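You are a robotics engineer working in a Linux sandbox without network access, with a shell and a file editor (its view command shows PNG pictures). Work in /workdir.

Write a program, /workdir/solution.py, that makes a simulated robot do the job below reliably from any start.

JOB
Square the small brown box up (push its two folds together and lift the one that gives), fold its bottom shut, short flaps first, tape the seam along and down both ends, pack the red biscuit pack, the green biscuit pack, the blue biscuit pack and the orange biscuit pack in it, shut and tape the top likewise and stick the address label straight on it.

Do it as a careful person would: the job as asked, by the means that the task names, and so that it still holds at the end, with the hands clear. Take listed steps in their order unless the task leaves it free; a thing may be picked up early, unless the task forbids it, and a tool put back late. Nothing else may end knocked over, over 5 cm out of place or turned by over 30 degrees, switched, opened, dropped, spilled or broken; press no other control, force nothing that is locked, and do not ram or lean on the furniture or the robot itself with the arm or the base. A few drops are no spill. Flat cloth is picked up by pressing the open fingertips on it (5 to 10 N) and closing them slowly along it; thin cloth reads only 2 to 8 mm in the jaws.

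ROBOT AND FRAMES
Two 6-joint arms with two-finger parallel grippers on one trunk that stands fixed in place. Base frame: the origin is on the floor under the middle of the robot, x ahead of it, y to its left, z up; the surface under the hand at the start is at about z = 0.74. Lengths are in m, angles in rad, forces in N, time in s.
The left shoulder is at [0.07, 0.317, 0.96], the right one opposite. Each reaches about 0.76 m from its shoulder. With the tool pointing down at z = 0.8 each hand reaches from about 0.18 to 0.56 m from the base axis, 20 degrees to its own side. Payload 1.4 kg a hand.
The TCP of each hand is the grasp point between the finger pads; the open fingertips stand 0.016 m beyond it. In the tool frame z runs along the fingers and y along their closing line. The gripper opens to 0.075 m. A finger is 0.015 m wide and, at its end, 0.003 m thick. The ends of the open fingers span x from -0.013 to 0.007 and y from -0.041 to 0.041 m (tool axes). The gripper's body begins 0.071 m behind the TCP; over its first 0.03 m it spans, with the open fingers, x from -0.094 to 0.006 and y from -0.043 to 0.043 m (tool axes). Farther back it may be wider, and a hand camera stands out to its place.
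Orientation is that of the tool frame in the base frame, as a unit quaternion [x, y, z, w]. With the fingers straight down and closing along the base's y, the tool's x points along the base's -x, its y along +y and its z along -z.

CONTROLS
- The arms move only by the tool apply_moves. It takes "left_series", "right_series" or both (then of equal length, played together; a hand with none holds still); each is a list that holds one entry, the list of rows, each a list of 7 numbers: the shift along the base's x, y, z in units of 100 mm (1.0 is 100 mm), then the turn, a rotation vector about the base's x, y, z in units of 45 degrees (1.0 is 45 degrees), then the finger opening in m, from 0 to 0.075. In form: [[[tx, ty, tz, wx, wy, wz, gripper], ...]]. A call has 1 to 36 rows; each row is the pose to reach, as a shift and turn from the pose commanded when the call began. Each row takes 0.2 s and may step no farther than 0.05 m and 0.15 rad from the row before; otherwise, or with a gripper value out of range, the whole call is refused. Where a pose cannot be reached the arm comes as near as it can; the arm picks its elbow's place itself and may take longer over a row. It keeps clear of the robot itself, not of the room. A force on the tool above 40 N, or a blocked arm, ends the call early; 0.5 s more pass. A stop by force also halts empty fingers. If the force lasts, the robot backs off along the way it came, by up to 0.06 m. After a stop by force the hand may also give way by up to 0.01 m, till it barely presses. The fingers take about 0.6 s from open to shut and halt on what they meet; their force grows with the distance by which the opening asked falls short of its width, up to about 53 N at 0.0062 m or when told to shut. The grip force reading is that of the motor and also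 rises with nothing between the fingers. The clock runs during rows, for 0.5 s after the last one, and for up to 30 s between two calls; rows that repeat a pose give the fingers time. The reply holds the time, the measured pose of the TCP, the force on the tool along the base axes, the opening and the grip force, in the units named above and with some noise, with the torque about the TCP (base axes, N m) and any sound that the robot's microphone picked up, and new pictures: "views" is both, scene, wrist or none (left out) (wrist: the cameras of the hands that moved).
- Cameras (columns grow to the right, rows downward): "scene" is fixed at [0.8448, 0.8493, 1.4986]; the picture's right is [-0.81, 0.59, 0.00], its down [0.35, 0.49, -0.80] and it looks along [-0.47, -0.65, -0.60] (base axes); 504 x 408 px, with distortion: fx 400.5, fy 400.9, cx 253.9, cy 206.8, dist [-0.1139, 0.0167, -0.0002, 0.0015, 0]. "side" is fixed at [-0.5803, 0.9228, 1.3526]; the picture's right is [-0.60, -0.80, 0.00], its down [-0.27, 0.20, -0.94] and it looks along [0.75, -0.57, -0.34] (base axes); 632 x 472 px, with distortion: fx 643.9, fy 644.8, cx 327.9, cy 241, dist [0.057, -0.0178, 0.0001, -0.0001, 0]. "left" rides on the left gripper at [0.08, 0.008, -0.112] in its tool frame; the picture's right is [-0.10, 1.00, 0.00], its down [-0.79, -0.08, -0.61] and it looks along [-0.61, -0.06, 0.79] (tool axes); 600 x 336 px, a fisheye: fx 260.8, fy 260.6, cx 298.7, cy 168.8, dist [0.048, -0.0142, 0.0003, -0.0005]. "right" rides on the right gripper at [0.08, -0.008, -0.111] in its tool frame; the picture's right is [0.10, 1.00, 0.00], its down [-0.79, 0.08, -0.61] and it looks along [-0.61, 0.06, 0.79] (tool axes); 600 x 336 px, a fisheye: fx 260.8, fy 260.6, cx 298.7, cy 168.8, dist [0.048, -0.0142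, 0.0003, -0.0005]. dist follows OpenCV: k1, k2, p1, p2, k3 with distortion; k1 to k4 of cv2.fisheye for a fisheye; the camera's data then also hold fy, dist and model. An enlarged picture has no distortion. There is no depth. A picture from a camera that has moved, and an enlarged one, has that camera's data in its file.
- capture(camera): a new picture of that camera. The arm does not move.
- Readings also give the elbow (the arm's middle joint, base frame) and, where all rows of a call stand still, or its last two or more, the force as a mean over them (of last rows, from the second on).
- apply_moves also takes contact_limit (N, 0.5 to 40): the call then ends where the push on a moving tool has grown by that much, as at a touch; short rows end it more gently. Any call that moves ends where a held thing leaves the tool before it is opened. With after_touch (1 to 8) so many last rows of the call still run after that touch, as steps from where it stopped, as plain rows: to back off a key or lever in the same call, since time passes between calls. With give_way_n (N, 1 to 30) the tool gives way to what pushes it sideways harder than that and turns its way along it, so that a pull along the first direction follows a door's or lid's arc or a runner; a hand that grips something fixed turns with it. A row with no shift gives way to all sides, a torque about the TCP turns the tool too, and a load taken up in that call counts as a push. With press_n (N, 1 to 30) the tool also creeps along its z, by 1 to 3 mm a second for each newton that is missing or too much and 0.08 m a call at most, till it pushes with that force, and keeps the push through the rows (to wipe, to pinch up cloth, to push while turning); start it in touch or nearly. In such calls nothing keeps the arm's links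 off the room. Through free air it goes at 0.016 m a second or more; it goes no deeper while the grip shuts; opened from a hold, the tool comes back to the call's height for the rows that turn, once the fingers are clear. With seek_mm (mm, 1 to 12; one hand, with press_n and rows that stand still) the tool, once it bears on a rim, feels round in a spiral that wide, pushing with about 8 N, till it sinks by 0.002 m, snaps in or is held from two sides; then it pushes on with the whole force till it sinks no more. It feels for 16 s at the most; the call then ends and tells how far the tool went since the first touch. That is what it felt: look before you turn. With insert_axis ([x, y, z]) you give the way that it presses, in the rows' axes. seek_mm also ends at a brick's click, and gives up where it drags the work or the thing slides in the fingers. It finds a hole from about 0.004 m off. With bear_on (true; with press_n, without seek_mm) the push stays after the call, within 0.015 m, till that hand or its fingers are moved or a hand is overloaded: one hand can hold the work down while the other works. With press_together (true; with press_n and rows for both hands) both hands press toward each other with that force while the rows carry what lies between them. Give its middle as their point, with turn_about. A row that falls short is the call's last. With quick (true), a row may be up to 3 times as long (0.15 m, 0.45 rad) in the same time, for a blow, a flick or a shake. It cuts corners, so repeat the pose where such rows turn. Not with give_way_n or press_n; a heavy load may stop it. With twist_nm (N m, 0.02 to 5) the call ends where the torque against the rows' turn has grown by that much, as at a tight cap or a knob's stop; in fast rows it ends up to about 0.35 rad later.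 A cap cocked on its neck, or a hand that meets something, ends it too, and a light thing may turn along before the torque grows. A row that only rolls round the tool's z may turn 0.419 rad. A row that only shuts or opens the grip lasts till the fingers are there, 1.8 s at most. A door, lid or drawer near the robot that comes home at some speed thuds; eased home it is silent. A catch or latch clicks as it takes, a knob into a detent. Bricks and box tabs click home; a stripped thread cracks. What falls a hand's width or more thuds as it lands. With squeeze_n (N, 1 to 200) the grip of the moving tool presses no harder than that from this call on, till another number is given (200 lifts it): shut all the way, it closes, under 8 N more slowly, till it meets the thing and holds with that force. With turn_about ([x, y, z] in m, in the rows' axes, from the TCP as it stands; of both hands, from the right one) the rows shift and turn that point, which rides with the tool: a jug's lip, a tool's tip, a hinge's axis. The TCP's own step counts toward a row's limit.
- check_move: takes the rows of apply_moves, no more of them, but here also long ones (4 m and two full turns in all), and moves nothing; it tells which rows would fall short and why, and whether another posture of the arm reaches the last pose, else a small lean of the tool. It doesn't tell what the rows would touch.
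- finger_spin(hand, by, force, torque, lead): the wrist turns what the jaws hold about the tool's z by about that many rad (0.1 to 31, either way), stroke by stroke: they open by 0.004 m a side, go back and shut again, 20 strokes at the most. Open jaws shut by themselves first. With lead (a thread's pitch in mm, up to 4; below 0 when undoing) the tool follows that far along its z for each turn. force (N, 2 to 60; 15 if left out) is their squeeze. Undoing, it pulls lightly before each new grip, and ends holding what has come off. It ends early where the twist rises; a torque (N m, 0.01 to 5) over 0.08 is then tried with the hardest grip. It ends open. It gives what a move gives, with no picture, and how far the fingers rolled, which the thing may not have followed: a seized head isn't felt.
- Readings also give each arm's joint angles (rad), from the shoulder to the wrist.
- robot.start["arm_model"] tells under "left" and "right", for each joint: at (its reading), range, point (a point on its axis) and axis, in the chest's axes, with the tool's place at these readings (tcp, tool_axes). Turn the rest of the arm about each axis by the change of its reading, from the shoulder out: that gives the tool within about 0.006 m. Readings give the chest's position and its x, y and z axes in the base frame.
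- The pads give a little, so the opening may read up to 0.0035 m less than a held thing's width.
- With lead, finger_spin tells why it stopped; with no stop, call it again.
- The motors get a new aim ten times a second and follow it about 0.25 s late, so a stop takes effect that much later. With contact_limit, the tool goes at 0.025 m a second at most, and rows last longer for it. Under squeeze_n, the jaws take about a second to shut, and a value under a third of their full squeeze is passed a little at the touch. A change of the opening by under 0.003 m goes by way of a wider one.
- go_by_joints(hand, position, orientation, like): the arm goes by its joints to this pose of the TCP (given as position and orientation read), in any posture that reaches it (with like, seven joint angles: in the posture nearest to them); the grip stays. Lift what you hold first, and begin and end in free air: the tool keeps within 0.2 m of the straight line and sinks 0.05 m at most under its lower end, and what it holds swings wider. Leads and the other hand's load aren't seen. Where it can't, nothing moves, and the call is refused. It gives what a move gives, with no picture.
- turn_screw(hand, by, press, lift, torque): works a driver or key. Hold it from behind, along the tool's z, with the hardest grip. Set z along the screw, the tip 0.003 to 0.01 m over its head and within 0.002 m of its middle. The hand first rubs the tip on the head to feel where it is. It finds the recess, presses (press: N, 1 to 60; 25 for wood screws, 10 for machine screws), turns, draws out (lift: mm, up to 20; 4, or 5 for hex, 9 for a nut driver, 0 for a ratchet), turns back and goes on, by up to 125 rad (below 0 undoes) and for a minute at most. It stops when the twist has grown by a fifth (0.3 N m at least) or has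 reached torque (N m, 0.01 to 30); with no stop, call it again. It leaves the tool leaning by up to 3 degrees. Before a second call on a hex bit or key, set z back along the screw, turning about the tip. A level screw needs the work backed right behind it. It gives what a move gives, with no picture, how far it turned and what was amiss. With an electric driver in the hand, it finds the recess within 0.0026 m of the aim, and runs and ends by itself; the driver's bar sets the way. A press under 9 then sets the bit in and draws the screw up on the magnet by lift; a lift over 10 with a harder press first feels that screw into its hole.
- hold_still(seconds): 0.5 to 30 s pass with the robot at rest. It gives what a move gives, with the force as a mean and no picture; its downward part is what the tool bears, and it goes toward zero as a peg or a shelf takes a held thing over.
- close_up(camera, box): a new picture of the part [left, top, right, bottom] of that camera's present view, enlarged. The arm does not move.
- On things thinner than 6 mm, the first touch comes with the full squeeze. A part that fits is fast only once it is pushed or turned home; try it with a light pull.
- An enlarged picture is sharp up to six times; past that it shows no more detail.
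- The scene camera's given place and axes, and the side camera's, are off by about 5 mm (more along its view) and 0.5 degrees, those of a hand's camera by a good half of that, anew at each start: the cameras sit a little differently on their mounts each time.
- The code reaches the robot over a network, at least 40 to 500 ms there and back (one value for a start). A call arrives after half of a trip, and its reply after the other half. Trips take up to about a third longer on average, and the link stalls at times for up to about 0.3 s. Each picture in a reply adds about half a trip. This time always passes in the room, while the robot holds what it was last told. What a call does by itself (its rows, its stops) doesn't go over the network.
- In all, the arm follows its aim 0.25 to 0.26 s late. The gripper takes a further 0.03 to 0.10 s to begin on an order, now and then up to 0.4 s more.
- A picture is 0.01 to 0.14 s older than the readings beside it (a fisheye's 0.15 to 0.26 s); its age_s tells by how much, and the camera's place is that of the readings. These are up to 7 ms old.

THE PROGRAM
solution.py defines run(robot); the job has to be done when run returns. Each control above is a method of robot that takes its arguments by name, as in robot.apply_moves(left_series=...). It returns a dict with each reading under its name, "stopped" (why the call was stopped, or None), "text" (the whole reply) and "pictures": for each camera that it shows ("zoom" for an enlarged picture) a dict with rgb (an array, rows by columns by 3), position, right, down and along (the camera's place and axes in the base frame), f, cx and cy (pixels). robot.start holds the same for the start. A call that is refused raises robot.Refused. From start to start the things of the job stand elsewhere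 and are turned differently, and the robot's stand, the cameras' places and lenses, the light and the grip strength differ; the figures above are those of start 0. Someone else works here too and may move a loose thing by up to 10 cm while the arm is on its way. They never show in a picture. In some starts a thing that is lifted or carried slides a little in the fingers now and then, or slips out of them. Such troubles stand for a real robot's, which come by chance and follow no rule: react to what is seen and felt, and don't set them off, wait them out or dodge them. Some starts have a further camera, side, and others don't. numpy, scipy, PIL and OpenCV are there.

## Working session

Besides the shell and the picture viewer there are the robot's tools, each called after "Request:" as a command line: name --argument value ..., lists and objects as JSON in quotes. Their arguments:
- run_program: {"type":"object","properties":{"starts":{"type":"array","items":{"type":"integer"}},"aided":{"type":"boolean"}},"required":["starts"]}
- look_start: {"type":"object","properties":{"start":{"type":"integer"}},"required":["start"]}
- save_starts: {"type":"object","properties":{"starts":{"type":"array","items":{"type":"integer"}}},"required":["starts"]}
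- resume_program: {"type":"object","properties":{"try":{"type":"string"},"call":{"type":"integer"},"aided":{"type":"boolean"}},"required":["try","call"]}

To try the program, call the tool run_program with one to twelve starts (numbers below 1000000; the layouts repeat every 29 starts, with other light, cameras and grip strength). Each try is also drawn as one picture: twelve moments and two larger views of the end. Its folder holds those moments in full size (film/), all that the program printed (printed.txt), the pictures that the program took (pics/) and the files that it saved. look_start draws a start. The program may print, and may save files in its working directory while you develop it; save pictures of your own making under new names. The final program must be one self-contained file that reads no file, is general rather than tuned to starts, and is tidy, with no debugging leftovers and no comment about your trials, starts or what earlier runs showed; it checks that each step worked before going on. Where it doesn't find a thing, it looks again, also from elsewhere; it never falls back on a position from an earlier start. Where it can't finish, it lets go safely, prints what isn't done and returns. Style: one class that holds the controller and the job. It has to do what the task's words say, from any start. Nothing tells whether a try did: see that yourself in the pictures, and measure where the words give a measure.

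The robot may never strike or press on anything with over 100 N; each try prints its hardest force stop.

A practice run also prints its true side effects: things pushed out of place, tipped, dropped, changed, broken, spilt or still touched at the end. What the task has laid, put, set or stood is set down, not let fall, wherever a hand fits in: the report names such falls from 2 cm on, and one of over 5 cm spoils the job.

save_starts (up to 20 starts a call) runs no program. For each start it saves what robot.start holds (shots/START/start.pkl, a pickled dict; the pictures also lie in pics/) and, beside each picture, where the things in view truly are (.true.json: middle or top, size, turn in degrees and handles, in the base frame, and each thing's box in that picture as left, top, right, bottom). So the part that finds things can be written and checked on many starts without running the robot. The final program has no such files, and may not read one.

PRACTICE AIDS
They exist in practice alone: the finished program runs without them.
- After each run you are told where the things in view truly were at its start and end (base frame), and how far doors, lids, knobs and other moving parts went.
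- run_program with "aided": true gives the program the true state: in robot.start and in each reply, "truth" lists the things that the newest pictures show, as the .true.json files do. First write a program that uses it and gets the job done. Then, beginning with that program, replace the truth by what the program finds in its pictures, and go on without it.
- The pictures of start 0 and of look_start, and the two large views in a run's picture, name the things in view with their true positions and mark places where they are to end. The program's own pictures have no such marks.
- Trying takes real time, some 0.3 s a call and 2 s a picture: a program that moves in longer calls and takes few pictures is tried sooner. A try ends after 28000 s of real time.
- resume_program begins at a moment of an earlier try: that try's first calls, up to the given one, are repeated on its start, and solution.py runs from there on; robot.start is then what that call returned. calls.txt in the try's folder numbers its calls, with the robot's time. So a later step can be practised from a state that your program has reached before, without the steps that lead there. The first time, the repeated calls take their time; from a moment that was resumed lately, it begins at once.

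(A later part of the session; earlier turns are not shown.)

Request:
run_program --starts '[12,13,14,15,16,17,18,60,63,65,67,62]' --aided true

```text
start 12: the program ran to its end; ended at 1089 s after 608 calls; force stops 0; side effects: none; picture: runs/071_start12/film.png
truly, at the start (base frame, m): small brown box middle [0.467, 0.11, 0.742], turned -88.0 degrees; red biscuit pack middle [0.584, 0.385, 0.767], turned 158.0 degrees; small brown box inside top [0.425, 0.109, 0.818], turned -88.0 degrees; green biscuit pack middle [0.613, 0.477, 0.767], turned 161.0 degrees; blue biscuit pack middle [0.447, 0.428, 0.767], turned 164.0 degrees; orange biscuit pack middle [0.475, 0.519, 0.767], turned 167.0 degrees; address label middle [0.568, -0.487, 0.823], turned -91.0 degrees; small brown box back bottom flap middle [0.386, -0.043, 0.751], turned to 0.0 degrees (shut 90.0, open 0.0); small brown box front bottom flap middle [0.381, 0.107, 0.742], turned to 0.0 degrees (shut 90.0, open 0.0); small brown box left bottom flap middle [0.383, 0.142, 0.748], turned to 0.0 degrees (shut 90.0, open 0.0); small brown box back wall middle [0.472, -0.04, 0.751], turned to 178.0 degrees (shut 90.0, open 0.0); small brown box left wall middle [0.466, 0.145, 0.748], turned to 2.0 degrees (shut 90.0, open 0.0); small brown box back top flap middle [0.559, -0.037, 0.751], turned to 0.0 degrees (shut 90.0, open 0.0); small brown box front top flap middle [0.553, 0.113, 0.742], turned to 0.0 degrees (shut 90.0, open 0.0); small brown box left top flap middle [0.548, 0.148, 0.748], turned to 0.0 degrees (shut 90.0, open 0.0); pack board middle [0.53, 0.452, 0.744], turned 73.0 degrees
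truly, at the end (base frame, m): small brown box middle [0.446, 0.102, 0.79], turned -5.0 degrees; red biscuit pack middle [0.387, 0.071, 0.766], turned 176.0 degrees; small brown box inside top [0.44, 0.025, 0.748], turned -5.0 degrees; green biscuit pack middle [0.497, 0.062, 0.766], turned 170.0 degrees; blue biscuit pack middle [0.387, 0.01, 0.766], turned 176.0 degrees; orange biscuit pack middle [0.486, -0.003, 0.766], turned 176.0 degrees; address label middle [0.443, 0.001, 0.84], turned -96.0 degrees; small brown box left top flap middle [0.366, 0.032, 0.834], turned to 89.9 degrees (shut 90.0, open 0.0); small brown box front top flap middle [0.443, 0.064, 0.838], turned to 90.2 degrees (shut 90.0, open 0.0); small brown box left wall middle [0.328, 0.035, 0.79], turned to 90.3 degrees (shut 90.0, open 0.0); small brown box back wall middle [0.432, -0.051, 0.79], turned to 89.7 degrees (shut 90.0, open 0.0); small brown box back top flap middle [0.435, -0.013, 0.838], turned to 90.1 degrees (shut 90.0, open 0.0); small brown box left bottom flap middle [0.366, 0.032, 0.745], turned to 89.7 degrees (shut 90.0, open 0.0); red tape gun middle [0.525, -0.322, 0.777], turned 5.0 degrees; small brown box front bottom flap middle [0.443, 0.064, 0.742], turned to 90.0 degrees (shut 90.0, open 0.0); small brown box right top flap middle [0.512, 0.019, 0.834], turned to 89.9 degrees (shut 90.0, open 0.0)
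truly, parts that move: small brown box back bottom flap turns from 90 (shut) to 0 (open) degrees: 0 at the start, -0.9 to 90.3 on the way, 90 at the end; small brown box front bottom flap turns from 90 (shut) to 0 (open) degrees: 0 at the start, -0.3 to 90.3 on the way, 90 at the end; small brown box left bottom flap turns from 90 (shut) to 0 (open) degrees: 0 at the start, 0 to 117.4 on the way, 89.7 at the end; small brown box back wall turns from 90 (shut) to 0 (open) degrees: 178 at the start, 45 to 178 on the way, 89.7 at the end; small brown box left wall turns from 90 (shut) to 0 (open) degrees: 2 at the start, 2 to 135 on the way, 90.3 at the end; small brown box back top flap turns from 90 (shut) to 0 (open) degrees: 0 at the start, -1.7 to 90.3 on the way, 90.1 at the end; small brown box front top flap turns from 90 (shut) to 0 (open) degrees: 0 at the start, -2.8 to 90.3 on the way, 90.2 at the end; small brown box left top flap turns from 90 (shut) to 0 (open) degrees: 0 at the start, 0 to 114.3 on the way, 89.9 at the end

start 13: the program ran to its end; ended at 263 s after 155 calls; force stops 0; side effects: none; picture: runs/071_start13/film.png
truly, at the start (base frame, m): small brown box middle [0.474, 0.022, 0.742], turned -159.0 degrees; red biscuit pack middle [0.37, 0.426, 0.767], turned -93.0 degrees; small brown box inside top [0.459, 0.061, 0.818], turned -159.0 degrees; green biscuit pack middle [0.274, 0.423, 0.767], turned -90.0 degrees; blue biscuit pack middle [0.374, 0.282, 0.767], turned -87.0 degrees; orange biscuit pack middle [0.278, 0.279, 0.767], turned -84.0 degrees; address label middle [0.469, -0.481, 0.823], turned -88.0 degrees; red tape gun middle [0.415, -0.321, 0.777], turned 7.0 degrees; tape board middle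 [0.42, -0.403, 0.744], turned -88.0 degrees; pack board middle [0.324, 0.353, 0.744], turned -178.0 degrees; label feeder middle [0.495, -0.48, 0.785], turned -88.0 degrees; small brown box back bottom flap middle [0.303, 0.049, 0.751], turned to 0.0 degrees (shut 90.0, open 0.0); small brown box front bottom flap middle [0.443, 0.102, 0.742], turned to 0.0 degrees (shut 90.0, open 0.0); small brown box right bottom flap middle [0.272, 0.032, 0.744], turned to -0.0 degrees (shut 90.0, open 0.0); small brown box left bottom flap middle [0.477, 0.111, 0.748], turned to 0.0 degrees (shut 90.0, open 0.0); small brown box right top flap middle [0.331, -0.121, 0.744], turned to -0.0 degrees (shut 90.0, open 0.0)
truly, at the end (base frame, m): small brown box middle [0.324, 0.024, 0.742], turned -88.0 degrees; red biscuit pack middle [0.37, 0.426, 0.767], turned -93.0 degrees; small brown box inside top [0.282, 0.023, 0.818], turned -88.0 degrees; green biscuit pack middle [0.274, 0.423, 0.767], turned -90.0 degrees; blue biscuit pack middle [0.374, 0.284, 0.767], turned -87.0 degrees; orange biscuit pack middle [0.278, 0.279, 0.767], turned -84.0 degrees; address label middle [0.469, -0.481, 0.823], turned -88.0 degrees; small brown box right wall middle [0.328, -0.096, 0.818], turned to 83.8 degrees (shut 90.0, open 0.0); small brown box left wall middle [0.321, 0.128, 0.818], turned to 83.8 degrees (shut 90.0, open 0.0); small brown box left bottom flap middle [0.238, 0.125, 0.818], turned to 0.2 degrees (shut 90.0, open 0.0); small brown box right bottom flap middle [0.246, -0.098, 0.818], turned to 0.0 degrees (shut 90.0, open 0.0); small brown box right top flap middle [0.411, -0.093, 0.818], turned to 0.0 degrees (shut 90.0, open 0.0); small brown box left top flap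 middle [0.403, 0.13, 0.818], turned to 1.2 degrees (shut 90.0, open 0.0); small brown box back wall middle [0.325, 0.008, 0.895], turned to 96.2 degrees (shut 90.0, open 0.0); small brown box back bottom flap middle [0.238, 0.005, 0.895], turned to 0.0 degrees (shut 90.0, open 0.0); small brown box back top flap middle [0.411, 0.011, 0.894], turned to 0.4 degrees (shut 90.0, open 0.0)
truly, parts that move: small brown box back bottom flap turns from 90 (shut) to 0 (open) degrees: 0 at the start, 0 to 0 on the way, 0 at the end; small brown box front bottom flap turns from 90 (shut) to 0 (open) degrees: 0 at the start, -0.1 to 0.1 on the way, 0.1 at the end; small brown box right bottom flap turns from 90 (shut) to 0 (open) degrees: -0 at the start, -0 to -0 on the way, 0 at the end; small brown box left bottom flap turns from 90 (shut) to 0 (open) degrees: 0 at the start, 0 to 0.4 on the way, 0.2 at the end; small brown box right top flap turns from 90 (shut) to 0 (open) degrees: -0 at the start, -0 to -0 on the way, 0 at the end; small brown box back top flap turns from 90 (shut) to 0 (open) degrees: 0 at the start, 0 to 0.5 on the way, 0.4 at the end; small brown box right wall turns from 90 (shut) to 0 (open) degrees: 2 at the start, 2 to 135 on the way, 83.8 at the end; small brown box back wall turns from 90 (shut) to 0 (open) degrees: 178 at the start, 45 to 178 on the way, 96.2 at the end
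FAILED RuntimeError('giving up after four tries')

start 14: the program ran to its end; ended at 1095 s after 643 calls; force stops 0; side effects: none; picture: runs/071_start14/film.png
truly, at the start (base frame, m): small brown box middle [0.489, 0.088, 0.742], turned -118.0 degrees; red biscuit pack middle [0.47, 0.387, 0.767], turned 41.0 degrees; small brown box inside top [0.452, 0.108, 0.818], turned -118.0 degrees; green biscuit pack middle [0.538, 0.319, 0.767], turned 44.0 degrees; blue biscuit pack middle [0.572, 0.489, 0.767], turned 47.0 degrees; orange biscuit pack middle [0.64, 0.421, 0.767], turned 50.0 degrees; address label middle [0.553, -0.488, 0.823], turned -97.0 degrees; small brown box back bottom flap middle [0.342, -0.003, 0.751], turned to 0.0 degrees (shut 90.0, open 0.0); small brown box right bottom flap middle [0.329, -0.036, 0.744], turned to -0.0 degrees (shut 90.0, open 0.0); small brown box back wall middle [0.418, -0.044, 0.751], turned to 178.0 degrees (shut 90.0, open 0.0); small brown box front bottom flap middle [0.413, 0.129, 0.742], turned to 0.0 degrees (shut 90.0, open 0.0); small brown box back top flap middle [0.494, -0.085, 0.751], turned to 0.0 degrees (shut 90.0, open 0.0); small brown box left bottom flap middle [0.433, 0.158, 0.748], turned to 0.0 degrees (shut 90.0, open 0.0); small brown box left wall middle [0.506, 0.119, 0.748], turned to 2.0 degrees (shut 90.0, open 0.0); small brown box front top flap middle [0.565, 0.047, 0.742], turned to 0.0 degrees (shut 90.0, open 0.0); small brown box left top flap middle [0.579, 0.08, 0.748], turned to 0.0 degrees (shut 90.0, open 0.0)
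truly, at the end (base frame, m): small brown box middle [0.434, 0.109, 0.79], turned -5.0 degrees; red biscuit pack middle [0.375, 0.071, 0.766], turned -4.0 degrees; small brown box inside top [0.428, 0.033, 0.748], turned -5.0 degrees; green biscuit pack middle [0.485, 0.076, 0.766], turned -2.0 degrees; blue biscuit pack middle [0.372, 0.016, 0.766], turned 175.0 degrees; orange biscuit pack middle [0.476, 0.002, 0.766], turned -5.0 degrees; address label middle [0.433, 0.007, 0.84], turned -94.0 degrees; small brown box left top flap middle [0.356, 0.039, 0.834], turned to 89.9 degrees (shut 90.0, open 0.0); small brown box front top flap middle [0.431, 0.071, 0.838], turned to 90.2 degrees (shut 90.0, open 0.0); small brown box left wall middle [0.317, 0.041, 0.79], turned to 88.9 degrees (shut 90.0, open 0.0); small brown box back wall middle [0.424, -0.044, 0.79], turned to 91.1 degrees (shut 90.0, open 0.0); small brown box back top flap middle [0.427, -0.006, 0.838], turned to 90.0 degrees (shut 90.0, open 0.0); small brown box left bottom flap middle [0.356, 0.039, 0.745], turned to 89.7 degrees (shut 90.0, open 0.0); small brown box front bottom flap middle [0.431, 0.071, 0.742], turned to 90.0 degrees (shut 90.0, open 0.0); red tape gun middle [0.524, -0.325, 0.777], turned -3.0 degrees; small brown box right top flap middle [0.502, 0.026, 0.834], turned to 89.9 degrees (shut 90.0, open 0.0)
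truly, parts that move: small brown box back bottom flap turns from 90 (shut) to 0 (open) degrees: 0 at the start, -2.3 to 90.3 on the way, 90 at the end; small brown box right bottom flap turns from 90 (shut) to 0 (open) degrees: -0 at the start, -0 to 120.7 on the way, 89.7 at the end; small brown box back wall turns from 90 (shut) to 0 (open) degrees: 178 at the start, 45 to 178 on the way, 91.1 at the end; small brown box front bottom flap turns from 90 (shut) to 0 (open) degrees: 0 at the start, -0.2 to 90.3 on the way, 90 at the end; small brown box back top flap turns from 90 (shut) to 0 (open) degrees: 0 at the start, -1.5 to 90.3 on the way, 90 at the end; small brown box left bottom flap turns from 90 (shut) to 0 (open) degrees: 0 at the start, 0 to 119 on the way, 89.7 at the end; small brown box left wall turns from 90 (shut) to 0 (open) degrees: 2 at the start, 2 to 135 on the way, 88.9 at the end; small brown box front top flap turns from 90 (shut) to 0 (open) degrees: 0 at the start, -2.9 to 90.3 on the way, 90.2 at the end

start 15: the program ran to its end; ended at 1554 s after 703 calls; force stops 0; side effects: none; picture: runs/071_start15/film.png
truly, at the start (base frame, m): small brown box middle [0.413, 0.281, 0.742], turned -5.0 degrees; red biscuit pack middle [0.358, 0.598, 0.767], turned 0.0 degrees; small brown box inside top [0.41, 0.239, 0.818], turned -5.0 degrees; green biscuit pack middle [0.366, 0.502, 0.767], turned 3.0 degrees; blue biscuit pack middle [0.501, 0.61, 0.767], turned 6.0 degrees; orange biscuit pack middle [0.51, 0.515, 0.767], turned 9.0 degrees; address label middle [0.519, -0.382, 0.823], turned -86.0 degrees; small brown box left bottom flap middle [0.371, 0.202, 0.748], turned to 0.0 degrees (shut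 90.0, open 0.0); small brown box front bottom flap middle [0.406, 0.195, 0.742], turned to 0.0 degrees (shut 90.0, open 0.0); small brown box left wall middle [0.378, 0.284, 0.748], turned to 2.0 degrees (shut 90.0, open 0.0); small brown box back bottom flap middle [0.555, 0.183, 0.751], turned to 0.0 degrees (shut 90.0, open 0.0); red tape gun middle [0.463, -0.223, 0.777], turned 9.0 degrees; pack board middle [0.434, 0.556, 0.744], turned -85.0 degrees; small brown box left top flap middle [0.385, 0.366, 0.748], turned to 0.0 degrees (shut 90.0, open 0.0); small brown box front top flap middle [0.421, 0.367, 0.742], turned to 0.0 degrees (shut 90.0, open 0.0); small brown box back wall middle [0.563, 0.269, 0.751], turned to 178.0 degrees (shut 90.0, open 0.0)
truly, at the end (base frame, m): small brown box middle [0.443, 0.114, 0.79], turned -5.0 degrees; red biscuit pack middle [0.381, 0.082, 0.766], turned 0.0 degrees; small brown box inside top [0.436, 0.037, 0.748], turned -5.0 degrees; green biscuit pack middle [0.491, 0.072, 0.766], turned -9.0 degrees; blue biscuit pack middle [0.378, 0.02, 0.766], turned -5.0 degrees; orange biscuit pack middle [0.484, 0.009, 0.766], turned -4.0 degrees; address label middle [0.438, 0.012, 0.84], turned -96.0 degrees; small brown box left top flap middle [0.363, 0.044, 0.834], turned to 89.9 degrees (shut 90.0, open 0.0); small brown box front top flap middle [0.439, 0.076, 0.838], turned to 90.2 degrees (shut 90.0, open 0.0); red tape gun middle [0.464, -0.229, 0.777], turned 7.0 degrees; small brown box left wall middle [0.325, 0.047, 0.79], turned to 89.2 degrees (shut 90.0, open 0.0); tape board middle [0.47, -0.305, 0.744], turned -86.0 degrees; small brown box back wall middle [0.431, -0.04, 0.79], turned to 90.8 degrees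 (shut 90.0, open 0.0); small brown box back top flap middle [0.434, -0.002, 0.838], turned to 90.0 degrees (shut 90.0, open 0.0); small brown box left bottom flap middle [0.363, 0.044, 0.745], turned to 89.7 degrees (shut 90.0, open 0.0); small brown box front bottom flap middle [0.439, 0.076, 0.742], turned to 90.0 degrees (shut 90.0, open 0.0)
truly, parts that move: small brown box left bottom flap turns from 90 (shut) to 0 (open) degrees: 0 at the start, 0 to 118.5 on the way, 89.7 at the end; small brown box front bottom flap turns from 90 (shut) to 0 (open) degrees: 0 at the start, -0.2 to 90.3 on the way, 90 at the end; small brown box left wall turns from 90 (shut) to 0 (open) degrees: 2 at the start, 2 to 135 on the way, 89.2 at the end; small brown box back bottom flap turns from 90 (shut) to 0 (open) degrees: 0 at the start, -2 to 90.3 on the way, 90 at the end; small brown box left top flap turns from 90 (shut) to 0 (open) degrees: 0 at the start, 0 to 115.1 on the way, 89.9 at the end; small brown box front top flap turns from 90 (shut) to 0 (open) degrees: 0 at the start, -2.3 to 90.3 on the way, 90.2 at the end; small brown box back wall turns from 90 (shut) to 0 (open) degrees: 178 at the start, 45 to 178 on the way, 90.8 at the end; small brown box back top flap turns from 90 (shut) to 0 (open) degrees: 0 at the start, -1.3 to 90.3 on the way, 90 at the end

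start 16: the program ran to its end; ended at 1063 s after 609 calls; force stops 0; side effects: none; picture: runs/071_start16/film.png
truly, at the start (base frame, m): small brown box middle [0.413, 0.043, 0.742], turned -5.0 degrees; red biscuit pack middle [0.511, 0.414, 0.767], turned -76.0 degrees; small brown box inside top [0.409, 0.001, 0.818], turned -5.0 degrees; green biscuit pack middle [0.42, 0.383, 0.767], turned -73.0 degrees; blue biscuit pack middle [0.557, 0.278, 0.767], turned -70.0 degrees; orange biscuit pack middle [0.466, 0.247, 0.767], turned -67.0 degrees; address label middle [0.495, -0.486, 0.823], turned -88.0 degrees; tape board middle [0.448, -0.407, 0.744], turned -88.0 degrees; red tape gun middle [0.444, -0.325, 0.777], turned 7.0 degrees; label feeder middle [0.521, -0.485, 0.785], turned -88.0 degrees; small brown box left top flap middle [0.385, 0.128, 0.748], turned to 0.0 degrees (shut 90.0, open 0.0); pack board middle [0.489, 0.33, 0.744], turned -161.0 degrees; small brown box front top flap middle [0.42, 0.129, 0.742], turned to 0.0 degrees (shut 90.0, open 0.0); small brown box left wall middle [0.378, 0.046, 0.748], turned to 2.0 degrees (shut 90.0, open 0.0); small brown box back top flap middle [0.569, 0.116, 0.751], turned to 0.0 degrees (shut 90.0, open 0.0); small brown box left bottom flap middle [0.371, -0.036, 0.748], turned to 0.0 degrees (shut 90.0, open 0.0)
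truly, at the end (base frame, m): small brown box middle [0.435, 0.044, 0.79], turned -5.0 degrees; red biscuit pack middle [0.376, 0.014, 0.766], turned -1.0 degrees; small brown box inside top [0.428, -0.033, 0.748], turned -5.0 degrees; green biscuit pack middle [0.488, 0.005, 0.766], turned -8.0 degrees; blue biscuit pack middle [0.372, -0.046, 0.766], turned 174.0 degrees; orange biscuit pack middle [0.477, -0.058, 0.766], turned -4.0 degrees; address label middle [0.432, -0.059, 0.84], turned -96.0 degrees; small brown box back top flap middle [0.428, -0.071, 0.838], turned to 90.0 degrees (shut 90.0, open 0.0); small brown box left top flap middle [0.356, -0.025, 0.834], turned to 89.9 degrees (shut 90.0, open 0.0); small brown box back wall middle [0.424, -0.109, 0.79], turned to 91.5 degrees (shut 90.0, open 0.0); red tape gun middle [0.441, -0.324, 0.777], turned 7.0 degrees; small brown box left wall middle [0.318, -0.022, 0.79], turned to 88.5 degrees (shut 90.0, open 0.0); small brown box front top flap middle [0.432, 0.006, 0.838], turned to 90.2 degrees (shut 90.0, open 0.0); tape board middle [0.448, -0.407, 0.744], turned -88.0 degrees; pack board middle [0.504, 0.33, 0.744], turned -156.0 degrees; small brown box back bottom flap middle [0.428, -0.071, 0.742], turned to 90.0 degrees (shut 90.0, open 0.0)
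truly, parts that move: small brown box left top flap turns from 90 (shut) to 0 (open) degrees: 0 at the start, -0.2 to 115 on the way, 89.9 at the end; small brown box front top flap turns from 90 (shut) to 0 (open) degrees: 0 at the start, -2.2 to 90.3 on the way, 90.2 at the end; small brown box left wall turns from 90 (shut) to 0 (open) degrees: 2 at the start, 2 to 135 on the way, 88.5 at the end; small brown box back top flap turns from 90 (shut) to 0 (open) degrees: 0 at the start, -1 to 90.3 on the way, 90 at the end; small brown box left bottom flap turns from 90 (shut) to 0 (open) degrees: 0 at the start, 0 to 118.5 on the way, 89.7 at the end; small brown box front bottom flap turns from 90 (shut) to 0 (open) degrees: 0 at the start, -0.3 to 90.3 on the way, 90 at the end; small brown box back bottom flap turns from 90 (shut) to 0 (open) degrees: 0 at the start, -1.1 to 90.3 on the way, 90 at the end; small brown box right top flap turns from 90 (shut) to 0 (open) degrees: -0 at the start, -0 to 120.1 on the way, 89.9 at the end

start 17: the program ran to its end; ended at 1125 s after 616 calls; force stops 0; side effects: none; picture: runs/071_start17/film.png
truly, at the start (base frame, m): small brown box middle [0.527, 0.058, 0.742], turned -97.0 degrees; red biscuit pack middle [0.591, 0.454, 0.767], turned -68.0 degrees; small brown box inside top [0.486, 0.063, 0.818], turned -97.0 degrees; green biscuit pack middle [0.505, 0.412, 0.767], turned -65.0 degrees; blue biscuit pack middle [0.654, 0.325, 0.767], turned -62.0 degrees; orange biscuit pack middle [0.568, 0.283, 0.767], turned -59.0 degrees; address label middle [0.592, -0.49, 0.823], turned -95.0 degrees; small brown box back bottom flap middle [0.423, -0.08, 0.751], turned to 0.0 degrees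 (shut 90.0, open 0.0); small brown box right bottom flap middle [0.422, -0.115, 0.744], turned to -0.0 degrees (shut 90.0, open 0.0); small brown box front bottom flap middle [0.442, 0.069, 0.742], turned to 0.0 degrees (shut 90.0, open 0.0); small brown box left bottom flap middle [0.45, 0.103, 0.748], turned to 0.0 degrees (shut 90.0, open 0.0); small brown box back wall middle [0.509, -0.091, 0.751], turned to 178.0 degrees (shut 90.0, open 0.0); small brown box left wall middle [0.532, 0.093, 0.748], turned to 2.0 degrees (shut 90.0, open 0.0); small brown box back top flap middle [0.594, -0.102, 0.751], turned to 0.0 degrees (shut 90.0, open 0.0); small brown box front top flap middle [0.613, 0.047, 0.742], turned to 0.0 degrees (shut 90.0, open 0.0); small brown box left top flap middle [0.614, 0.082, 0.748], turned to 0.0 degrees (shut 90.0, open 0.0)
truly, at the end (base frame, m): small brown box middle [0.433, 0.076, 0.79], turned -5.0 degrees; red biscuit pack middle [0.372, 0.045, 0.766], turned 178.0 degrees; green biscuit pack middle [0.483, 0.036, 0.766], turned -7.0 degrees; blue biscuit pack middle [0.375, -0.018, 0.766], turned 175.0 degrees; orange biscuit pack middle [0.477, -0.027, 0.766], turned -4.0 degrees; address label middle [0.431, -0.029, 0.84], turned -95.0 degrees; small brown box back top flap middle [0.426, -0.039, 0.838], turned to 90.1 degrees (shut 90.0, open 0.0); small brown box back wall middle [0.422, -0.077, 0.79], turned to 91.1 degrees (shut 90.0, open 0.0); small brown box left top flap middle [0.354, 0.006, 0.834], turned to 89.9 degrees (shut 90.0, open 0.0); small brown box front top flap middle [0.429, 0.038, 0.838], turned to 90.2 degrees (shut 90.0, open 0.0); small brown box left wall middle [0.316, 0.008, 0.79], turned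 to 88.9 degrees (shut 90.0, open 0.0); small brown box back bottom flap middle [0.426, -0.039, 0.742], turned to 90.0 degrees (shut 90.0, open 0.0); small brown box left bottom flap middle [0.354, 0.006, 0.745], turned to 89.7 degrees (shut 90.0, open 0.0); small brown box right top flap middle [0.501, -0.007, 0.834], turned to 89.9 degrees (shut 90.0, open 0.0); small brown box front bottom flap middle [0.429, 0.038, 0.742], turned to 90.0 degrees (shut 90.0, open 0.0); red tape gun middle [0.557, -0.324, 0.777], turned -1.0 degrees
truly, parts that move: small brown box back bottom flap turns from 90 (shut) to 0 (open) degrees: 0 at the start, -1 to 90.3 on the way, 90 at the end; small brown box right bottom flap turns from 90 (shut) to 0 (open) degrees: -0 at the start, -0 to 119.3 on the way, 89.7 at the end; small brown box front bottom flap turns from 90 (shut) to 0 (open) degrees: 0 at the start, -0.3 to 90.3 on the way, 90 at the end; small brown box left bottom flap turns from 90 (shut) to 0 (open) degrees: 0 at the start, 0 to 117.1 on the way, 89.7 at the end; small brown box back wall turns from 90 (shut) to 0 (open) degrees: 178 at the start, 45 to 178 on the way, 91.1 at the end; small brown box left wall turns from 90 (shut) to 0 (open) degrees: 2 at the start, 2 to 135 on the way, 88.9 at the end; small brown box back top flap turns from 90 (shut) to 0 (open) degrees: 0 at the start, -2.2 to 90.3 on the way, 90.1 at the end; small brown box front top flap turns from 90 (shut) to 0 (open) degrees: 0 at the start, -2.5 to 90.3 on the way, 90.2 at the end

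start 18: the program ran to its end; ended at 1268 s after 635 calls; force stops 0; side effects: none; picture: runs/071_start18/film.png
truly, at the start (base frame, m): small brown box middle [0.445, 0.205, 0.742], turned -90.0 degrees; red biscuit pack middle [0.47, 0.515, 0.767], turned 104.0 degrees; small brown box inside top [0.402, 0.205, 0.818], turned -90.0 degrees; green biscuit pack middle [0.561, 0.545, 0.767], turned 107.0 degrees; blue biscuit pack middle [0.425, 0.651, 0.767], turned 110.0 degrees; orange biscuit pack middle [0.516, 0.681, 0.767], turned 113.0 degrees; address label middle [0.5, -0.335, 0.823], turned -90.0 degrees; small brown box back bottom flap middle [0.358, 0.055, 0.751], turned to 0.0 degrees (shut 90.0, open 0.0); small brown box right bottom flap middle [0.362, 0.02, 0.744], turned to -0.0 degrees (shut 90.0, open 0.0); small brown box back wall middle [0.445, 0.055, 0.751], turned to 178.0 degrees (shut 90.0, open 0.0); small brown box front bottom flap middle [0.358, 0.205, 0.742], turned to 0.0 degrees (shut 90.0, open 0.0); small brown box left bottom flap middle [0.362, 0.24, 0.748], turned to 0.0 degrees (shut 90.0, open 0.0); small brown box left wall middle [0.445, 0.24, 0.748], turned to 2.0 degrees (shut 90.0, open 0.0); small brown box back top flap middle [0.531, 0.055, 0.751], turned to 0.0 degrees (shut 90.0, open 0.0); red tape gun middle [0.454, -0.173, 0.777], turned 5.0 degrees; small brown box front top flap middle [0.531, 0.205, 0.742], turned to 0.0 degrees (shut 90.0, open 0.0)
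truly, at the end (base frame, m): small brown box middle [0.39, 0.152, 0.79], turned -31.0 degrees; red biscuit pack middle [0.319, 0.151, 0.766], turned 149.0 degrees; small brown box inside top [0.35, 0.086, 0.748], turned -31.0 degrees; green biscuit pack middle [0.407, 0.105, 0.766], turned 148.0 degrees; blue biscuit pack middle [0.287, 0.099, 0.766], turned 149.0 degrees; orange biscuit pack middle [0.375, 0.049, 0.766], turned 153.0 degrees; address label middle [0.5, -0.335, 0.823], turned -90.0 degrees; small brown box front top flap middle [0.37, 0.119, 0.839], turned to 88.7 degrees (shut 90.0, open 0.0); small brown box left top flap middle [0.287, 0.124, 0.835], turned to 89.6 degrees (shut 90.0, open 0.0); small brown box right top flap middle [0.413, 0.048, 0.835], turned to 89.6 degrees (shut 90.0, open 0.0); small brown box back top flap middle [0.33, 0.053, 0.839], turned to 88.6 degrees (shut 90.0, open 0.0); small brown box right wall middle [0.446, 0.029, 0.79], turned to 90.0 degrees (shut 90.0, open 0.0); small brown box front bottom flap middle [0.37, 0.119, 0.742], turned to 89.9 degrees (shut 90.0, open 0.0); small brown box left wall middle [0.254, 0.143, 0.79], turned to 90.0 degrees (shut 90.0, open 0.0); small brown box back wall middle [0.311, 0.02, 0.79], turned to 90.0 degrees (shut 90.0, open 0.0); small brown box left bottom flap middle [0.287, 0.124, 0.746], turned to 89.7 degrees (shut 90.0, open 0.0)
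truly, parts that move: small brown box back bottom flap turns from 90 (shut) to 0 (open) degrees: 0 at the start, -3.5 to 90.3 on the way, 89.9 at the end; small brown box right bottom flap turns from 90 (shut) to 0 (open) degrees: -0 at the start, -0 to 117.8 on the way, 89.7 at the end; small brown box back wall turns from 90 (shut) to 0 (open) degrees: 178 at the start, 45 to 178 on the way, 90 at the end; small brown box front bottom flap turns from 90 (shut) to 0 (open) degrees: 0 at the start, -0.3 to 90.3 on the way, 89.9 at the end; small brown box left bottom flap turns from 90 (shut) to 0 (open) degrees: 0 at the start, 0 to 118.6 on the way, 89.7 at the end; small brown box left wall turns from 90 (shut) to 0 (open) degrees: 2 at the start, 2 to 135 on the way, 90 at the end; small brown box back top flap turns from 90 (shut) to 0 (open) degrees: 0 at the start, -2.2 to 90.3 on the way, 88.6 at the end; small brown box front top flap turns from 90 (shut) to 0 (open) degrees: 0 at the start, -2.9 to 90.3 on the way, 88.7 at the end
FAILED RuntimeError('giving up after four tries')

start 60: the program ran to its end; ended at 824 s after 445 calls; force stops 0; side effects: tape gun is still touched; order carton back bottom is still touched; picture: runs/071_start60/film.png
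truly, at the start (base frame, m): small brown box middle [0.502, 0.15, 0.742], turned -76.0 degrees; red biscuit pack middle [0.532, 0.389, 0.767], turned 74.0 degrees; small brown box inside top [0.461, 0.14, 0.818], turned -76.0 degrees; green biscuit pack middle [0.626, 0.369, 0.767], turned 77.0 degrees; blue biscuit pack middle [0.562, 0.53, 0.767], turned 80.0 degrees; orange biscuit pack middle [0.656, 0.51, 0.767], turned 83.0 degrees; address label middle [0.549, -0.391, 0.823], turned -98.0 degrees; small brown box back bottom flap middle [0.453, -0.016, 0.751], turned to 0.0 degrees (shut 90.0, open 0.0); small brown box front bottom flap middle [0.418, 0.129, 0.742], turned to 0.0 degrees (shut 90.0, open 0.0); small brown box left bottom flap middle [0.414, 0.164, 0.748], turned to 0.0 degrees (shut 90.0, open 0.0); small brown box back wall middle [0.537, 0.004, 0.751], turned to 178.0 degrees (shut 90.0, open 0.0); small brown box left wall middle [0.494, 0.184, 0.748], turned to 2.0 degrees (shut 90.0, open 0.0); red tape gun middle [0.524, -0.225, 0.777], turned -3.0 degrees; small brown box back top flap middle [0.621, 0.024, 0.751], turned to 0.0 degrees (shut 90.0, open 0.0); small brown box right top flap middle [0.626, -0.011, 0.744], turned to -0.0 degrees (shut 90.0, open 0.0); small brown box front top flap middle [0.586, 0.17, 0.742], turned to 0.0 degrees (shut 90.0, open 0.0)
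truly, at the end (base frame, m): small brown box middle [0.387, -0.042, 0.864], turned -36.0 degrees; red biscuit pack middle [0.532, 0.389, 0.767], turned 74.0 degrees; small brown box inside top [0.432, 0.021, 0.906], turned -36.0 degrees; green biscuit pack middle [0.626, 0.369, 0.767], turned 77.0 degrees; blue biscuit pack middle [0.562, 0.53, 0.767], turned 80.0 degrees; orange biscuit pack middle [0.656, 0.51, 0.767], turned 83.0 degrees; address label middle [0.549, -0.391, 0.823], turned -98.0 degrees; small brown box back bottom flap middle [0.456, 0.051, 0.912], turned to 90.3 degrees (shut 90.0, open 0.0); small brown box back wall middle [0.479, 0.082, 0.864], turned to 90.6 degrees (shut 90.0, open 0.0); red tape gun middle [0.369, 0.062, 1.07], turned -43.0 degrees; small brown box left bottom flap middle [0.373, 0.063, 0.908], turned to 90.0 degrees (shut 90.0, open 0.0); small brown box right bottom flap middle [0.493, -0.023, 0.908], turned to 90.0 degrees (shut 90.0, open 0.0); small brown box front bottom flap middle [0.41, -0.011, 0.912], turned to 90.3 degrees (shut 90.0, open 0.0); small brown box left wall middle [0.343, 0.086, 0.864], turned to 89.4 degrees (shut 90.0, open 0.0); small brown box back top flap middle [0.479, 0.082, 0.778], turned to 0.3 degrees (shut 90.0, open 0.0); small brown box right wall middle [0.524, -0.045, 0.864], turned to 89.4 degrees (shut 90.0, open 0.0)
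truly, parts that move: small brown box back bottom flap turns from 90 (shut) to 0 (open) degrees: 0 at the start, -2.1 to 90.3 on the way, 90.3 at the end; small brown box front bottom flap turns from 90 (shut) to 0 (open) degrees: 0 at the start, -0.2 to 90.3 on the way, 90.3 at the end; small brown box left bottom flap turns from 90 (shut) to 0 (open) degrees: 0 at the start, 0 to 118.7 on the way, 90 at the end; small brown box back wall turns from 90 (shut) to 0 (open) degrees: 178 at the start, 45 to 178 on the way, 90.6 at the end; small brown box left wall turns from 90 (shut) to 0 (open) degrees: 2 at the start, 2 to 135 on the way, 89.4 at the end; small brown box back top flap turns from 90 (shut) to 0 (open) degrees: 0 at the start, -2.2 to 2.1 on the way, 0.3 at the end; small brown box right top flap turns from 90 (shut) to 0 (open) degrees: -0 at the start, -0 to -0 on the way, 0 at the end; small brown box front top flap turns from 90 (shut) to 0 (open) degrees: 0 at the start, -0.2 to 3.5 on the way, 0.9 at the end
FAILED RuntimeError('giving up after four tries')

start 63: the program ran to its end; ended at 1152 s after 675 calls; force stops 0; side effects: none; picture: runs/071_start63/film.png
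truly, at the start (base frame, m): small brown box middle [0.484, 0.071, 0.742], turned -90.0 degrees; red biscuit pack middle [0.591, 0.376, 0.767], turned -167.0 degrees; small brown box inside top [0.442, 0.071, 0.818], turned -90.0 degrees; green biscuit pack middle [0.562, 0.468, 0.767], turned -164.0 degrees; blue biscuit pack middle [0.454, 0.332, 0.767], turned -161.0 degrees; orange biscuit pack middle [0.425, 0.423, 0.767], turned -158.0 degrees; address label middle [0.55, -0.439, 0.823], turned -93.0 degrees; tape board middle [0.509, -0.357, 0.744], turned -93.0 degrees; red tape gun middle [0.511, -0.275, 0.777], turned 2.0 degrees; label feeder middle [0.576, -0.441, 0.785], turned -93.0 degrees; small brown box right bottom flap middle [0.403, -0.115, 0.744], turned to -0.0 degrees (shut 90.0, open 0.0); small brown box back bottom flap middle [0.399, -0.08, 0.751], turned to 0.0 degrees (shut 90.0, open 0.0); pack board middle [0.508, 0.4, 0.744], turned 108.0 degrees; small brown box back wall middle [0.485, -0.079, 0.751], turned to 178.0 degrees (shut 90.0, open 0.0)
truly, at the end (base frame, m): small brown box middle [0.442, 0.107, 0.79], turned -5.0 degrees; red biscuit pack middle [0.381, 0.072, 0.766], turned -4.0 degrees; small brown box inside top [0.435, 0.03, 0.748], turned -5.0 degrees; green biscuit pack middle [0.489, 0.066, 0.766], turned 172.0 degrees; blue biscuit pack middle [0.373, 0.013, 0.766], turned 174.0 degrees; orange biscuit pack middle [0.481, 0.002, 0.766], turned 175.0 degrees; address label middle [0.437, 0.002, 0.84], turned -95.0 degrees; small brown box left top flap middle [0.362, 0.036, 0.834], turned to 89.9 degrees (shut 90.0, open 0.0); small brown box front top flap middle [0.439, 0.069, 0.838], turned to 90.2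 degrees (shut 90.0, open 0.0); small brown box left wall middle [0.324, 0.04, 0.79], turned to 90.1 degrees (shut 90.0, open 0.0); small brown box back wall middle [0.428, -0.046, 0.79], turned to 89.9 degrees (shut 90.0, open 0.0); small brown box back top flap middle [0.432, -0.008, 0.838], turned to 90.0 degrees (shut 90.0, open 0.0); red tape gun middle [0.512, -0.283, 0.777], turned 0.0 degrees; small brown box left bottom flap middle [0.362, 0.036, 0.745], turned to 89.7 degrees (shut 90.0, open 0.0); tape board middle [0.509, -0.357, 0.744], turned -93.0 degrees; small brown box front bottom flap middle [0.439, 0.069, 0.742], turned to 90.0 degrees (shut 90.0, open 0.0)
truly, parts that move: small brown box right bottom flap turns from 90 (shut) to 0 (open) degrees: -0 at the start, -0 to 118.6 on the way, 89.7 at the end; small brown box back bottom flap turns from 90 (shut) to 0 (open) degrees: 0 at the start, -1.6 to 90.3 on the way, 90 at the end; small brown box back wall turns from 90 (shut) to 0 (open) degrees: 178 at the start, 45 to 178 on the way, 89.9 at the end; small brown box left bottom flap turns from 90 (shut) to 0 (open) degrees: 0 at the start, 0 to 121.2 on the way, 89.7 at the end; small brown box front bottom flap turns from 90 (shut) to 0 (open) degrees: 0 at the start, -0.2 to 90.3 on the way, 90 at the end; small brown box left wall turns from 90 (shut) to 0 (open) degrees: 2 at the start, 2 to 135 on the way, 90.1 at the end; small brown box left top flap turns from 90 (shut) to 0 (open) degrees: 0 at the start, 0 to 118.3 on the way, 89.9 at the end; small brown box front top flap turns from 90 (shut) to 0 (open) degrees: 0 at the start, -2 to 90.3 on the way, 90.2 at the end

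start 65: the program ran to its end; ended at 544 s after 271 calls; force stops 0; side effects: none; picture: runs/071_start65/film.png
truly, at the start (base frame, m): small brown box middle [0.491, 0.137, 0.742], turned -119.0 degrees; red biscuit pack middle [0.379, 0.447, 0.767], turned 50.0 degrees; small brown box inside top [0.454, 0.157, 0.818], turned -119.0 degrees; green biscuit pack middle [0.457, 0.39, 0.767], turned 53.0 degrees; blue biscuit pack middle [0.464, 0.563, 0.767], turned 56.0 degrees; orange biscuit pack middle [0.541, 0.507, 0.767], turned 59.0 degrees; address label middle [0.496, -0.378, 0.823], turned -88.0 degrees; small brown box right bottom flap middle [0.329, 0.016, 0.744], turned to -0.0 degrees (shut 90.0, open 0.0); small brown box back bottom flap middle [0.342, 0.048, 0.751], turned to 0.0 degrees (shut 90.0, open 0.0); small brown box back wall middle [0.418, 0.006, 0.751], turned to 178.0 degrees (shut 90.0, open 0.0); small brown box back top flap middle [0.493, -0.036, 0.751], turned to 0.0 degrees (shut 90.0, open 0.0); small brown box left bottom flap middle [0.436, 0.208, 0.748], turned to 0.0 degrees (shut 90.0, open 0.0); small brown box front bottom flap middle [0.416, 0.179, 0.742], turned to 0.0 degrees (shut 90.0, open 0.0); red tape gun middle [0.445, -0.217, 0.777], turned 7.0 degrees; pack board middle [0.46, 0.477, 0.744], turned -36.0 degrees; small brown box left wall middle [0.508, 0.167, 0.748], turned to 2.0 degrees (shut 90.0, open 0.0)
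truly, at the end (base frame, m): small brown box middle [0.224, 0.141, 0.864], turned -55.0 degrees; red biscuit pack middle [0.379, 0.447, 0.767], turned 50.0 degrees; small brown box inside top [0.287, 0.184, 0.906], turned -55.0 degrees; green biscuit pack middle [0.457, 0.39, 0.767], turned 53.0 degrees; blue biscuit pack middle [0.464, 0.563, 0.767], turned 56.0 degrees; orange biscuit pack middle [0.541, 0.507, 0.767], turned 59.0 degrees; address label middle [0.496, -0.378, 0.823], turned -88.0 degrees; small brown box left bottom flap middle [0.246, 0.241, 0.908], turned to 89.7 degrees (shut 90.0, open 0.0); small brown box back bottom flap middle [0.323, 0.201, 0.912], turned to 89.9 degrees (shut 90.0, open 0.0); small brown box front bottom flap middle [0.256, 0.162, 0.912], turned to 89.6 degrees (shut 90.0, open 0.0); small brown box left wall middle [0.225, 0.274, 0.864], turned to 87.4 degrees (shut 90.0, open 0.0); small brown box back wall middle [0.354, 0.223, 0.864], turned to 92.6 degrees (shut 90.0, open 0.0); small brown box right bottom flap middle [0.332, 0.122, 0.908], turned to 89.7 degrees (shut 90.0, open 0.0); small brown box left top flap middle [0.226, 0.273, 0.782], turned to 1.0 degrees (shut 90.0, open 0.0); small brown box right wall middle [0.353, 0.09, 0.864], turned to 87.4 degrees (shut 90.0, open 0.0); red tape gun middle [0.347, -0.283, 0.777], turned 81.0 degrees
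truly, parts that move: small brown box right bottom flap turns from 90 (shut) to 0 (open) degrees: -0 at the start, -0 to 117.4 on the way, 89.7 at the end; small brown box back bottom flap turns from 90 (shut) to 0 (open) degrees: 0 at the start, -1.2 to 90.3 on the way, 89.9 at the end; small brown box back wall turns from 90 (shut) to 0 (open) degrees: 178 at the start, 45 to 178 on the way, 92.6 at the end; small brown box back top flap turns from 90 (shut) to 0 (open) degrees: 0 at the start, -2.2 to 1.5 on the way, 1.5 at the end; small brown box left bottom flap turns from 90 (shut) to 0 (open) degrees: 0 at the start, 0 to 119.1 on the way, 89.7 at the end; small brown box front bottom flap turns from 90 (shut) to 0 (open) degrees: 0 at the start, -0.3 to 90.3 on the way, 89.6 at the end; small brown box left wall turns from 90 (shut) to 0 (open) degrees: 2 at the start, 2 to 135 on the way, 87.4 at the end; small brown box front top flap turns from 90 (shut) to 0 (open) degrees: 0 at the start, 0 to 3.1 on the way, 1.9 at the end
FAILED RuntimeError('giving up after four tries')

start 67: the program ran to its end; ended at 1096 s after 645 calls; force stops 0; side effects: none; picture: runs/071_start67/film.png
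truly, at the start (base frame, m): small brown box middle [0.49, 0.058, 0.742], turned -118.0 degrees; red biscuit pack middle [0.414, 0.338, 0.767], turned 74.0 degrees; small brown box inside top [0.453, 0.078, 0.818], turned -118.0 degrees; green biscuit pack middle [0.508, 0.319, 0.767], turned 77.0 degrees; blue biscuit pack middle [0.442, 0.48, 0.767], turned 80.0 degrees; orange biscuit pack middle [0.536, 0.461, 0.767], turned 83.0 degrees; address label middle [0.551, -0.532, 0.823], turned -88.0 degrees; small brown box left bottom flap middle [0.434, 0.128, 0.748], turned to 0.0 degrees (shut 90.0, open 0.0); small brown box front bottom flap middle [0.414, 0.099, 0.742], turned to 0.0 degrees (shut 90.0, open 0.0); red tape gun middle [0.498, -0.372, 0.777], turned 7.0 degrees; tape board middle [0.503, -0.454, 0.744], turned -88.0 degrees; pack board middle [0.475, 0.4, 0.744], turned -11.0 degrees; small brown box left wall middle [0.507, 0.089, 0.748], turned to 2.0 degrees (shut 90.0, open 0.0); small brown box back bottom flap middle [0.343, -0.033, 0.751], turned to 0.0 degrees (shut 90.0, open 0.0); label feeder middle [0.577, -0.531, 0.785], turned -88.0 degrees; small brown box right top flap middle [0.475, -0.144, 0.744], turned to -0.0 degrees (shut 90.0, open 0.0)
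truly, at the end (base frame, m): small brown box middle [0.437, 0.11, 0.79], turned -5.0 degrees; red biscuit pack middle [0.379, 0.074, 0.766], turned 173.0 degrees; small brown box inside top [0.43, 0.034, 0.748], turned -5.0 degrees; green biscuit pack middle [0.486, 0.072, 0.766], turned 172.0 degrees; blue biscuit pack middle [0.378, 0.019, 0.766], turned -6.0 degrees; orange biscuit pack middle [0.478, 0.005, 0.766], turned -4.0 degrees; address label middle [0.435, 0.009, 0.84], turned -95.0 degrees; small brown box left top flap middle [0.358, 0.041, 0.834], turned to 89.9 degrees (shut 90.0, open 0.0); small brown box front top flap middle [0.434, 0.072, 0.838], turned to 90.2 degrees (shut 90.0, open 0.0); small brown box left wall middle [0.32, 0.043, 0.79], turned to 88.8 degrees (shut 90.0, open 0.0); small brown box back wall middle [0.426, -0.043, 0.79], turned to 91.2 degrees (shut 90.0, open 0.0); small brown box back top flap middle [0.43, -0.005, 0.838], turned to 90.0 degrees (shut 90.0, open 0.0); small brown box left bottom flap middle [0.358, 0.041, 0.745], turned to 89.7 degrees (shut 90.0, open 0.0); pack board middle [0.475, 0.4, 0.744], turned -11.0 degrees; red tape gun middle [0.498, -0.388, 0.777], turned 6.0 degrees; small brown box front bottom flap middle [0.434, 0.072, 0.742], turned to 90.0 degrees (shut 90.0, open 0.0)
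truly, parts that move: small brown box left bottom flap turns from 90 (shut) to 0 (open) degrees: 0 at the start, 0 to 120.1 on the way, 89.7 at the end; small brown box front bottom flap turns from 90 (shut) to 0 (open) degrees: 0 at the start, -1.5 to 90.3 on the way, 90 at the end; small brown box left wall turns from 90 (shut) to 0 (open) degrees: 2 at the start, 2 to 135 on the way, 88.8 at the end; small brown box back bottom flap turns from 90 (shut) to 0 (open) degrees: 0 at the start, -3.3 to 90.3 on the way, 90 at the end; small brown box right top flap turns from 90 (shut) to 0 (open) degrees: -0 at the start, -0 to 115.2 on the way, 89.9 at the end; small brown box right wall turns from 90 (shut) to 0 (open) degrees: 2 at the start, 2 to 135 on the way, 88.8 at the end; small brown box right bottom flap turns from 90 (shut) to 0 (open) degrees: -0 at the start, -0 to 116.5 on the way, 89.7 at the end; small brown box back top flap turns from 90 (shut) to 0 (open) degrees: 0 at the start, -2.3 to 90.3 on the way, 90 at the end

start 62: the program ran to its end; ended at 1139 s after 624 calls; force stops 2, the hardest at 40 N; side effects: order carton back top is still touched; order carton front top is still touched; picture: runs/071_start62/film.png
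truly, at the start (base frame, m): small brown box middle [0.465, 0.202, 0.742], turned -98.0 degrees; red biscuit pack middle [0.399, 0.496, 0.767], turned -3.0 degrees; small brown box inside top [0.424, 0.208, 0.818], turned -98.0 degrees; green biscuit pack middle [0.401, 0.4, 0.767], turned 0.0 degrees; blue biscuit pack middle [0.543, 0.499, 0.767], turned 3.0 degrees; orange biscuit pack middle [0.545, 0.403, 0.767], turned 6.0 degrees; address label middle [0.534, -0.34, 0.823], turned -91.0 degrees; small brown box back bottom flap middle [0.358, 0.066, 0.751], turned to 0.0 degrees (shut 90.0, open 0.0); small brown box left bottom flap middle [0.389, 0.248, 0.748], turned to 0.0 degrees (shut 90.0, open 0.0); small brown box front bottom flap middle [0.38, 0.214, 0.742], turned to 0.0 degrees (shut 90.0, open 0.0); small brown box back wall middle [0.444, 0.054, 0.751], turned to 178.0 degrees (shut 90.0, open 0.0); pack board middle [0.472, 0.449, 0.744], turned -89.0 degrees; small brown box left wall middle [0.47, 0.237, 0.748], turned to 2.0 degrees (shut 90.0, open 0.0); small brown box back top flap middle [0.529, 0.041, 0.751], turned to 0.0 degrees (shut 90.0, open 0.0); small brown box left top flap middle [0.552, 0.225, 0.748], turned to 0.0 degrees (shut 90.0, open 0.0); red tape gun middle [0.492, -0.177, 0.777], turned 4.0 degrees
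truly, at the end (base frame, m): small brown box middle [0.471, 0.12, 0.79], turned -26.0 degrees; red biscuit pack middle [0.405, 0.113, 0.766], turned -21.0 degrees; small brown box inside top [0.438, 0.05, 0.748], turned -26.0 degrees; green biscuit pack middle [0.499, 0.064, 0.766], turned -33.0 degrees; blue biscuit pack middle [0.38, 0.054, 0.766], turned -26.0 degrees; orange biscuit pack middle [0.473, 0.008, 0.766], turned -25.0 degrees; address label middle [0.535, -0.34, 0.823], turned -91.0 degrees; small brown box left top flap middle [0.371, 0.082, 0.834], turned to 90.0 degrees (shut 90.0, open 0.0); small brown box back top flap middle [0.421, 0.015, 0.838], turned to 90.3 degrees (shut 90.0, open 0.0); small brown box front top flap middle [0.454, 0.085, 0.838], turned to 90.3 degrees (shut 90.0, open 0.0); label feeder middle [0.561, -0.341, 0.785], turned -91.0 degrees; small brown box back wall middle [0.404, -0.019, 0.79], turned to 90.0 degrees (shut 90.0, open 0.0); small brown box left wall middle [0.337, 0.099, 0.79], turned to 90.0 degrees (shut 90.0, open 0.0); small brown box right top flap middle [0.504, 0.018, 0.834], turned to 90.0 degrees (shut 90.0, open 0.0); red tape gun middle [0.475, -0.258, 0.777], turned 83.0 degrees; small brown box left bottom flap middle [0.371, 0.082, 0.745], turned to 89.7 degrees (shut 90.0, open 0.0)
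truly, parts that move: small brown box back bottom flap turns from 90 (shut) to 0 (open) degrees: 0 at the start, -1.5 to 90.3 on the way, 90 at the end; small brown box left bottom flap turns from 90 (shut) to 0 (open) degrees: 0 at the start, 0 to 121.6 on the way, 89.7 at the end; small brown box front bottom flap turns from 90 (shut) to 0 (open) degrees: 0 at the start, -0.2 to 90.3 on the way, 90 at the end; small brown box back wall turns from 90 (shut) to 0 (open) degrees: 178 at the start, 45 to 178 on the way, 90 at the end; small brown box left wall turns from 90 (shut) to 0 (open) degrees: 2 at the start, 2 to 135 on the way, 90 at the end; small brown box back top flap turns from 90 (shut) to 0 (open) degrees: 0 at the start, -1.9 to 90.3 on the way, 90.3 at the end; small brown box left top flap turns from 90 (shut) to 0 (open) degrees: 0 at the start, 0 to 117.1 on the way, 90 at the end; small brown box front top flap turns from 90 (shut) to 0 (open) degrees: 0 at the start, -2 to 90.3 on the way, 90.3 at the end
FAILED Exception('too much trouble')
```

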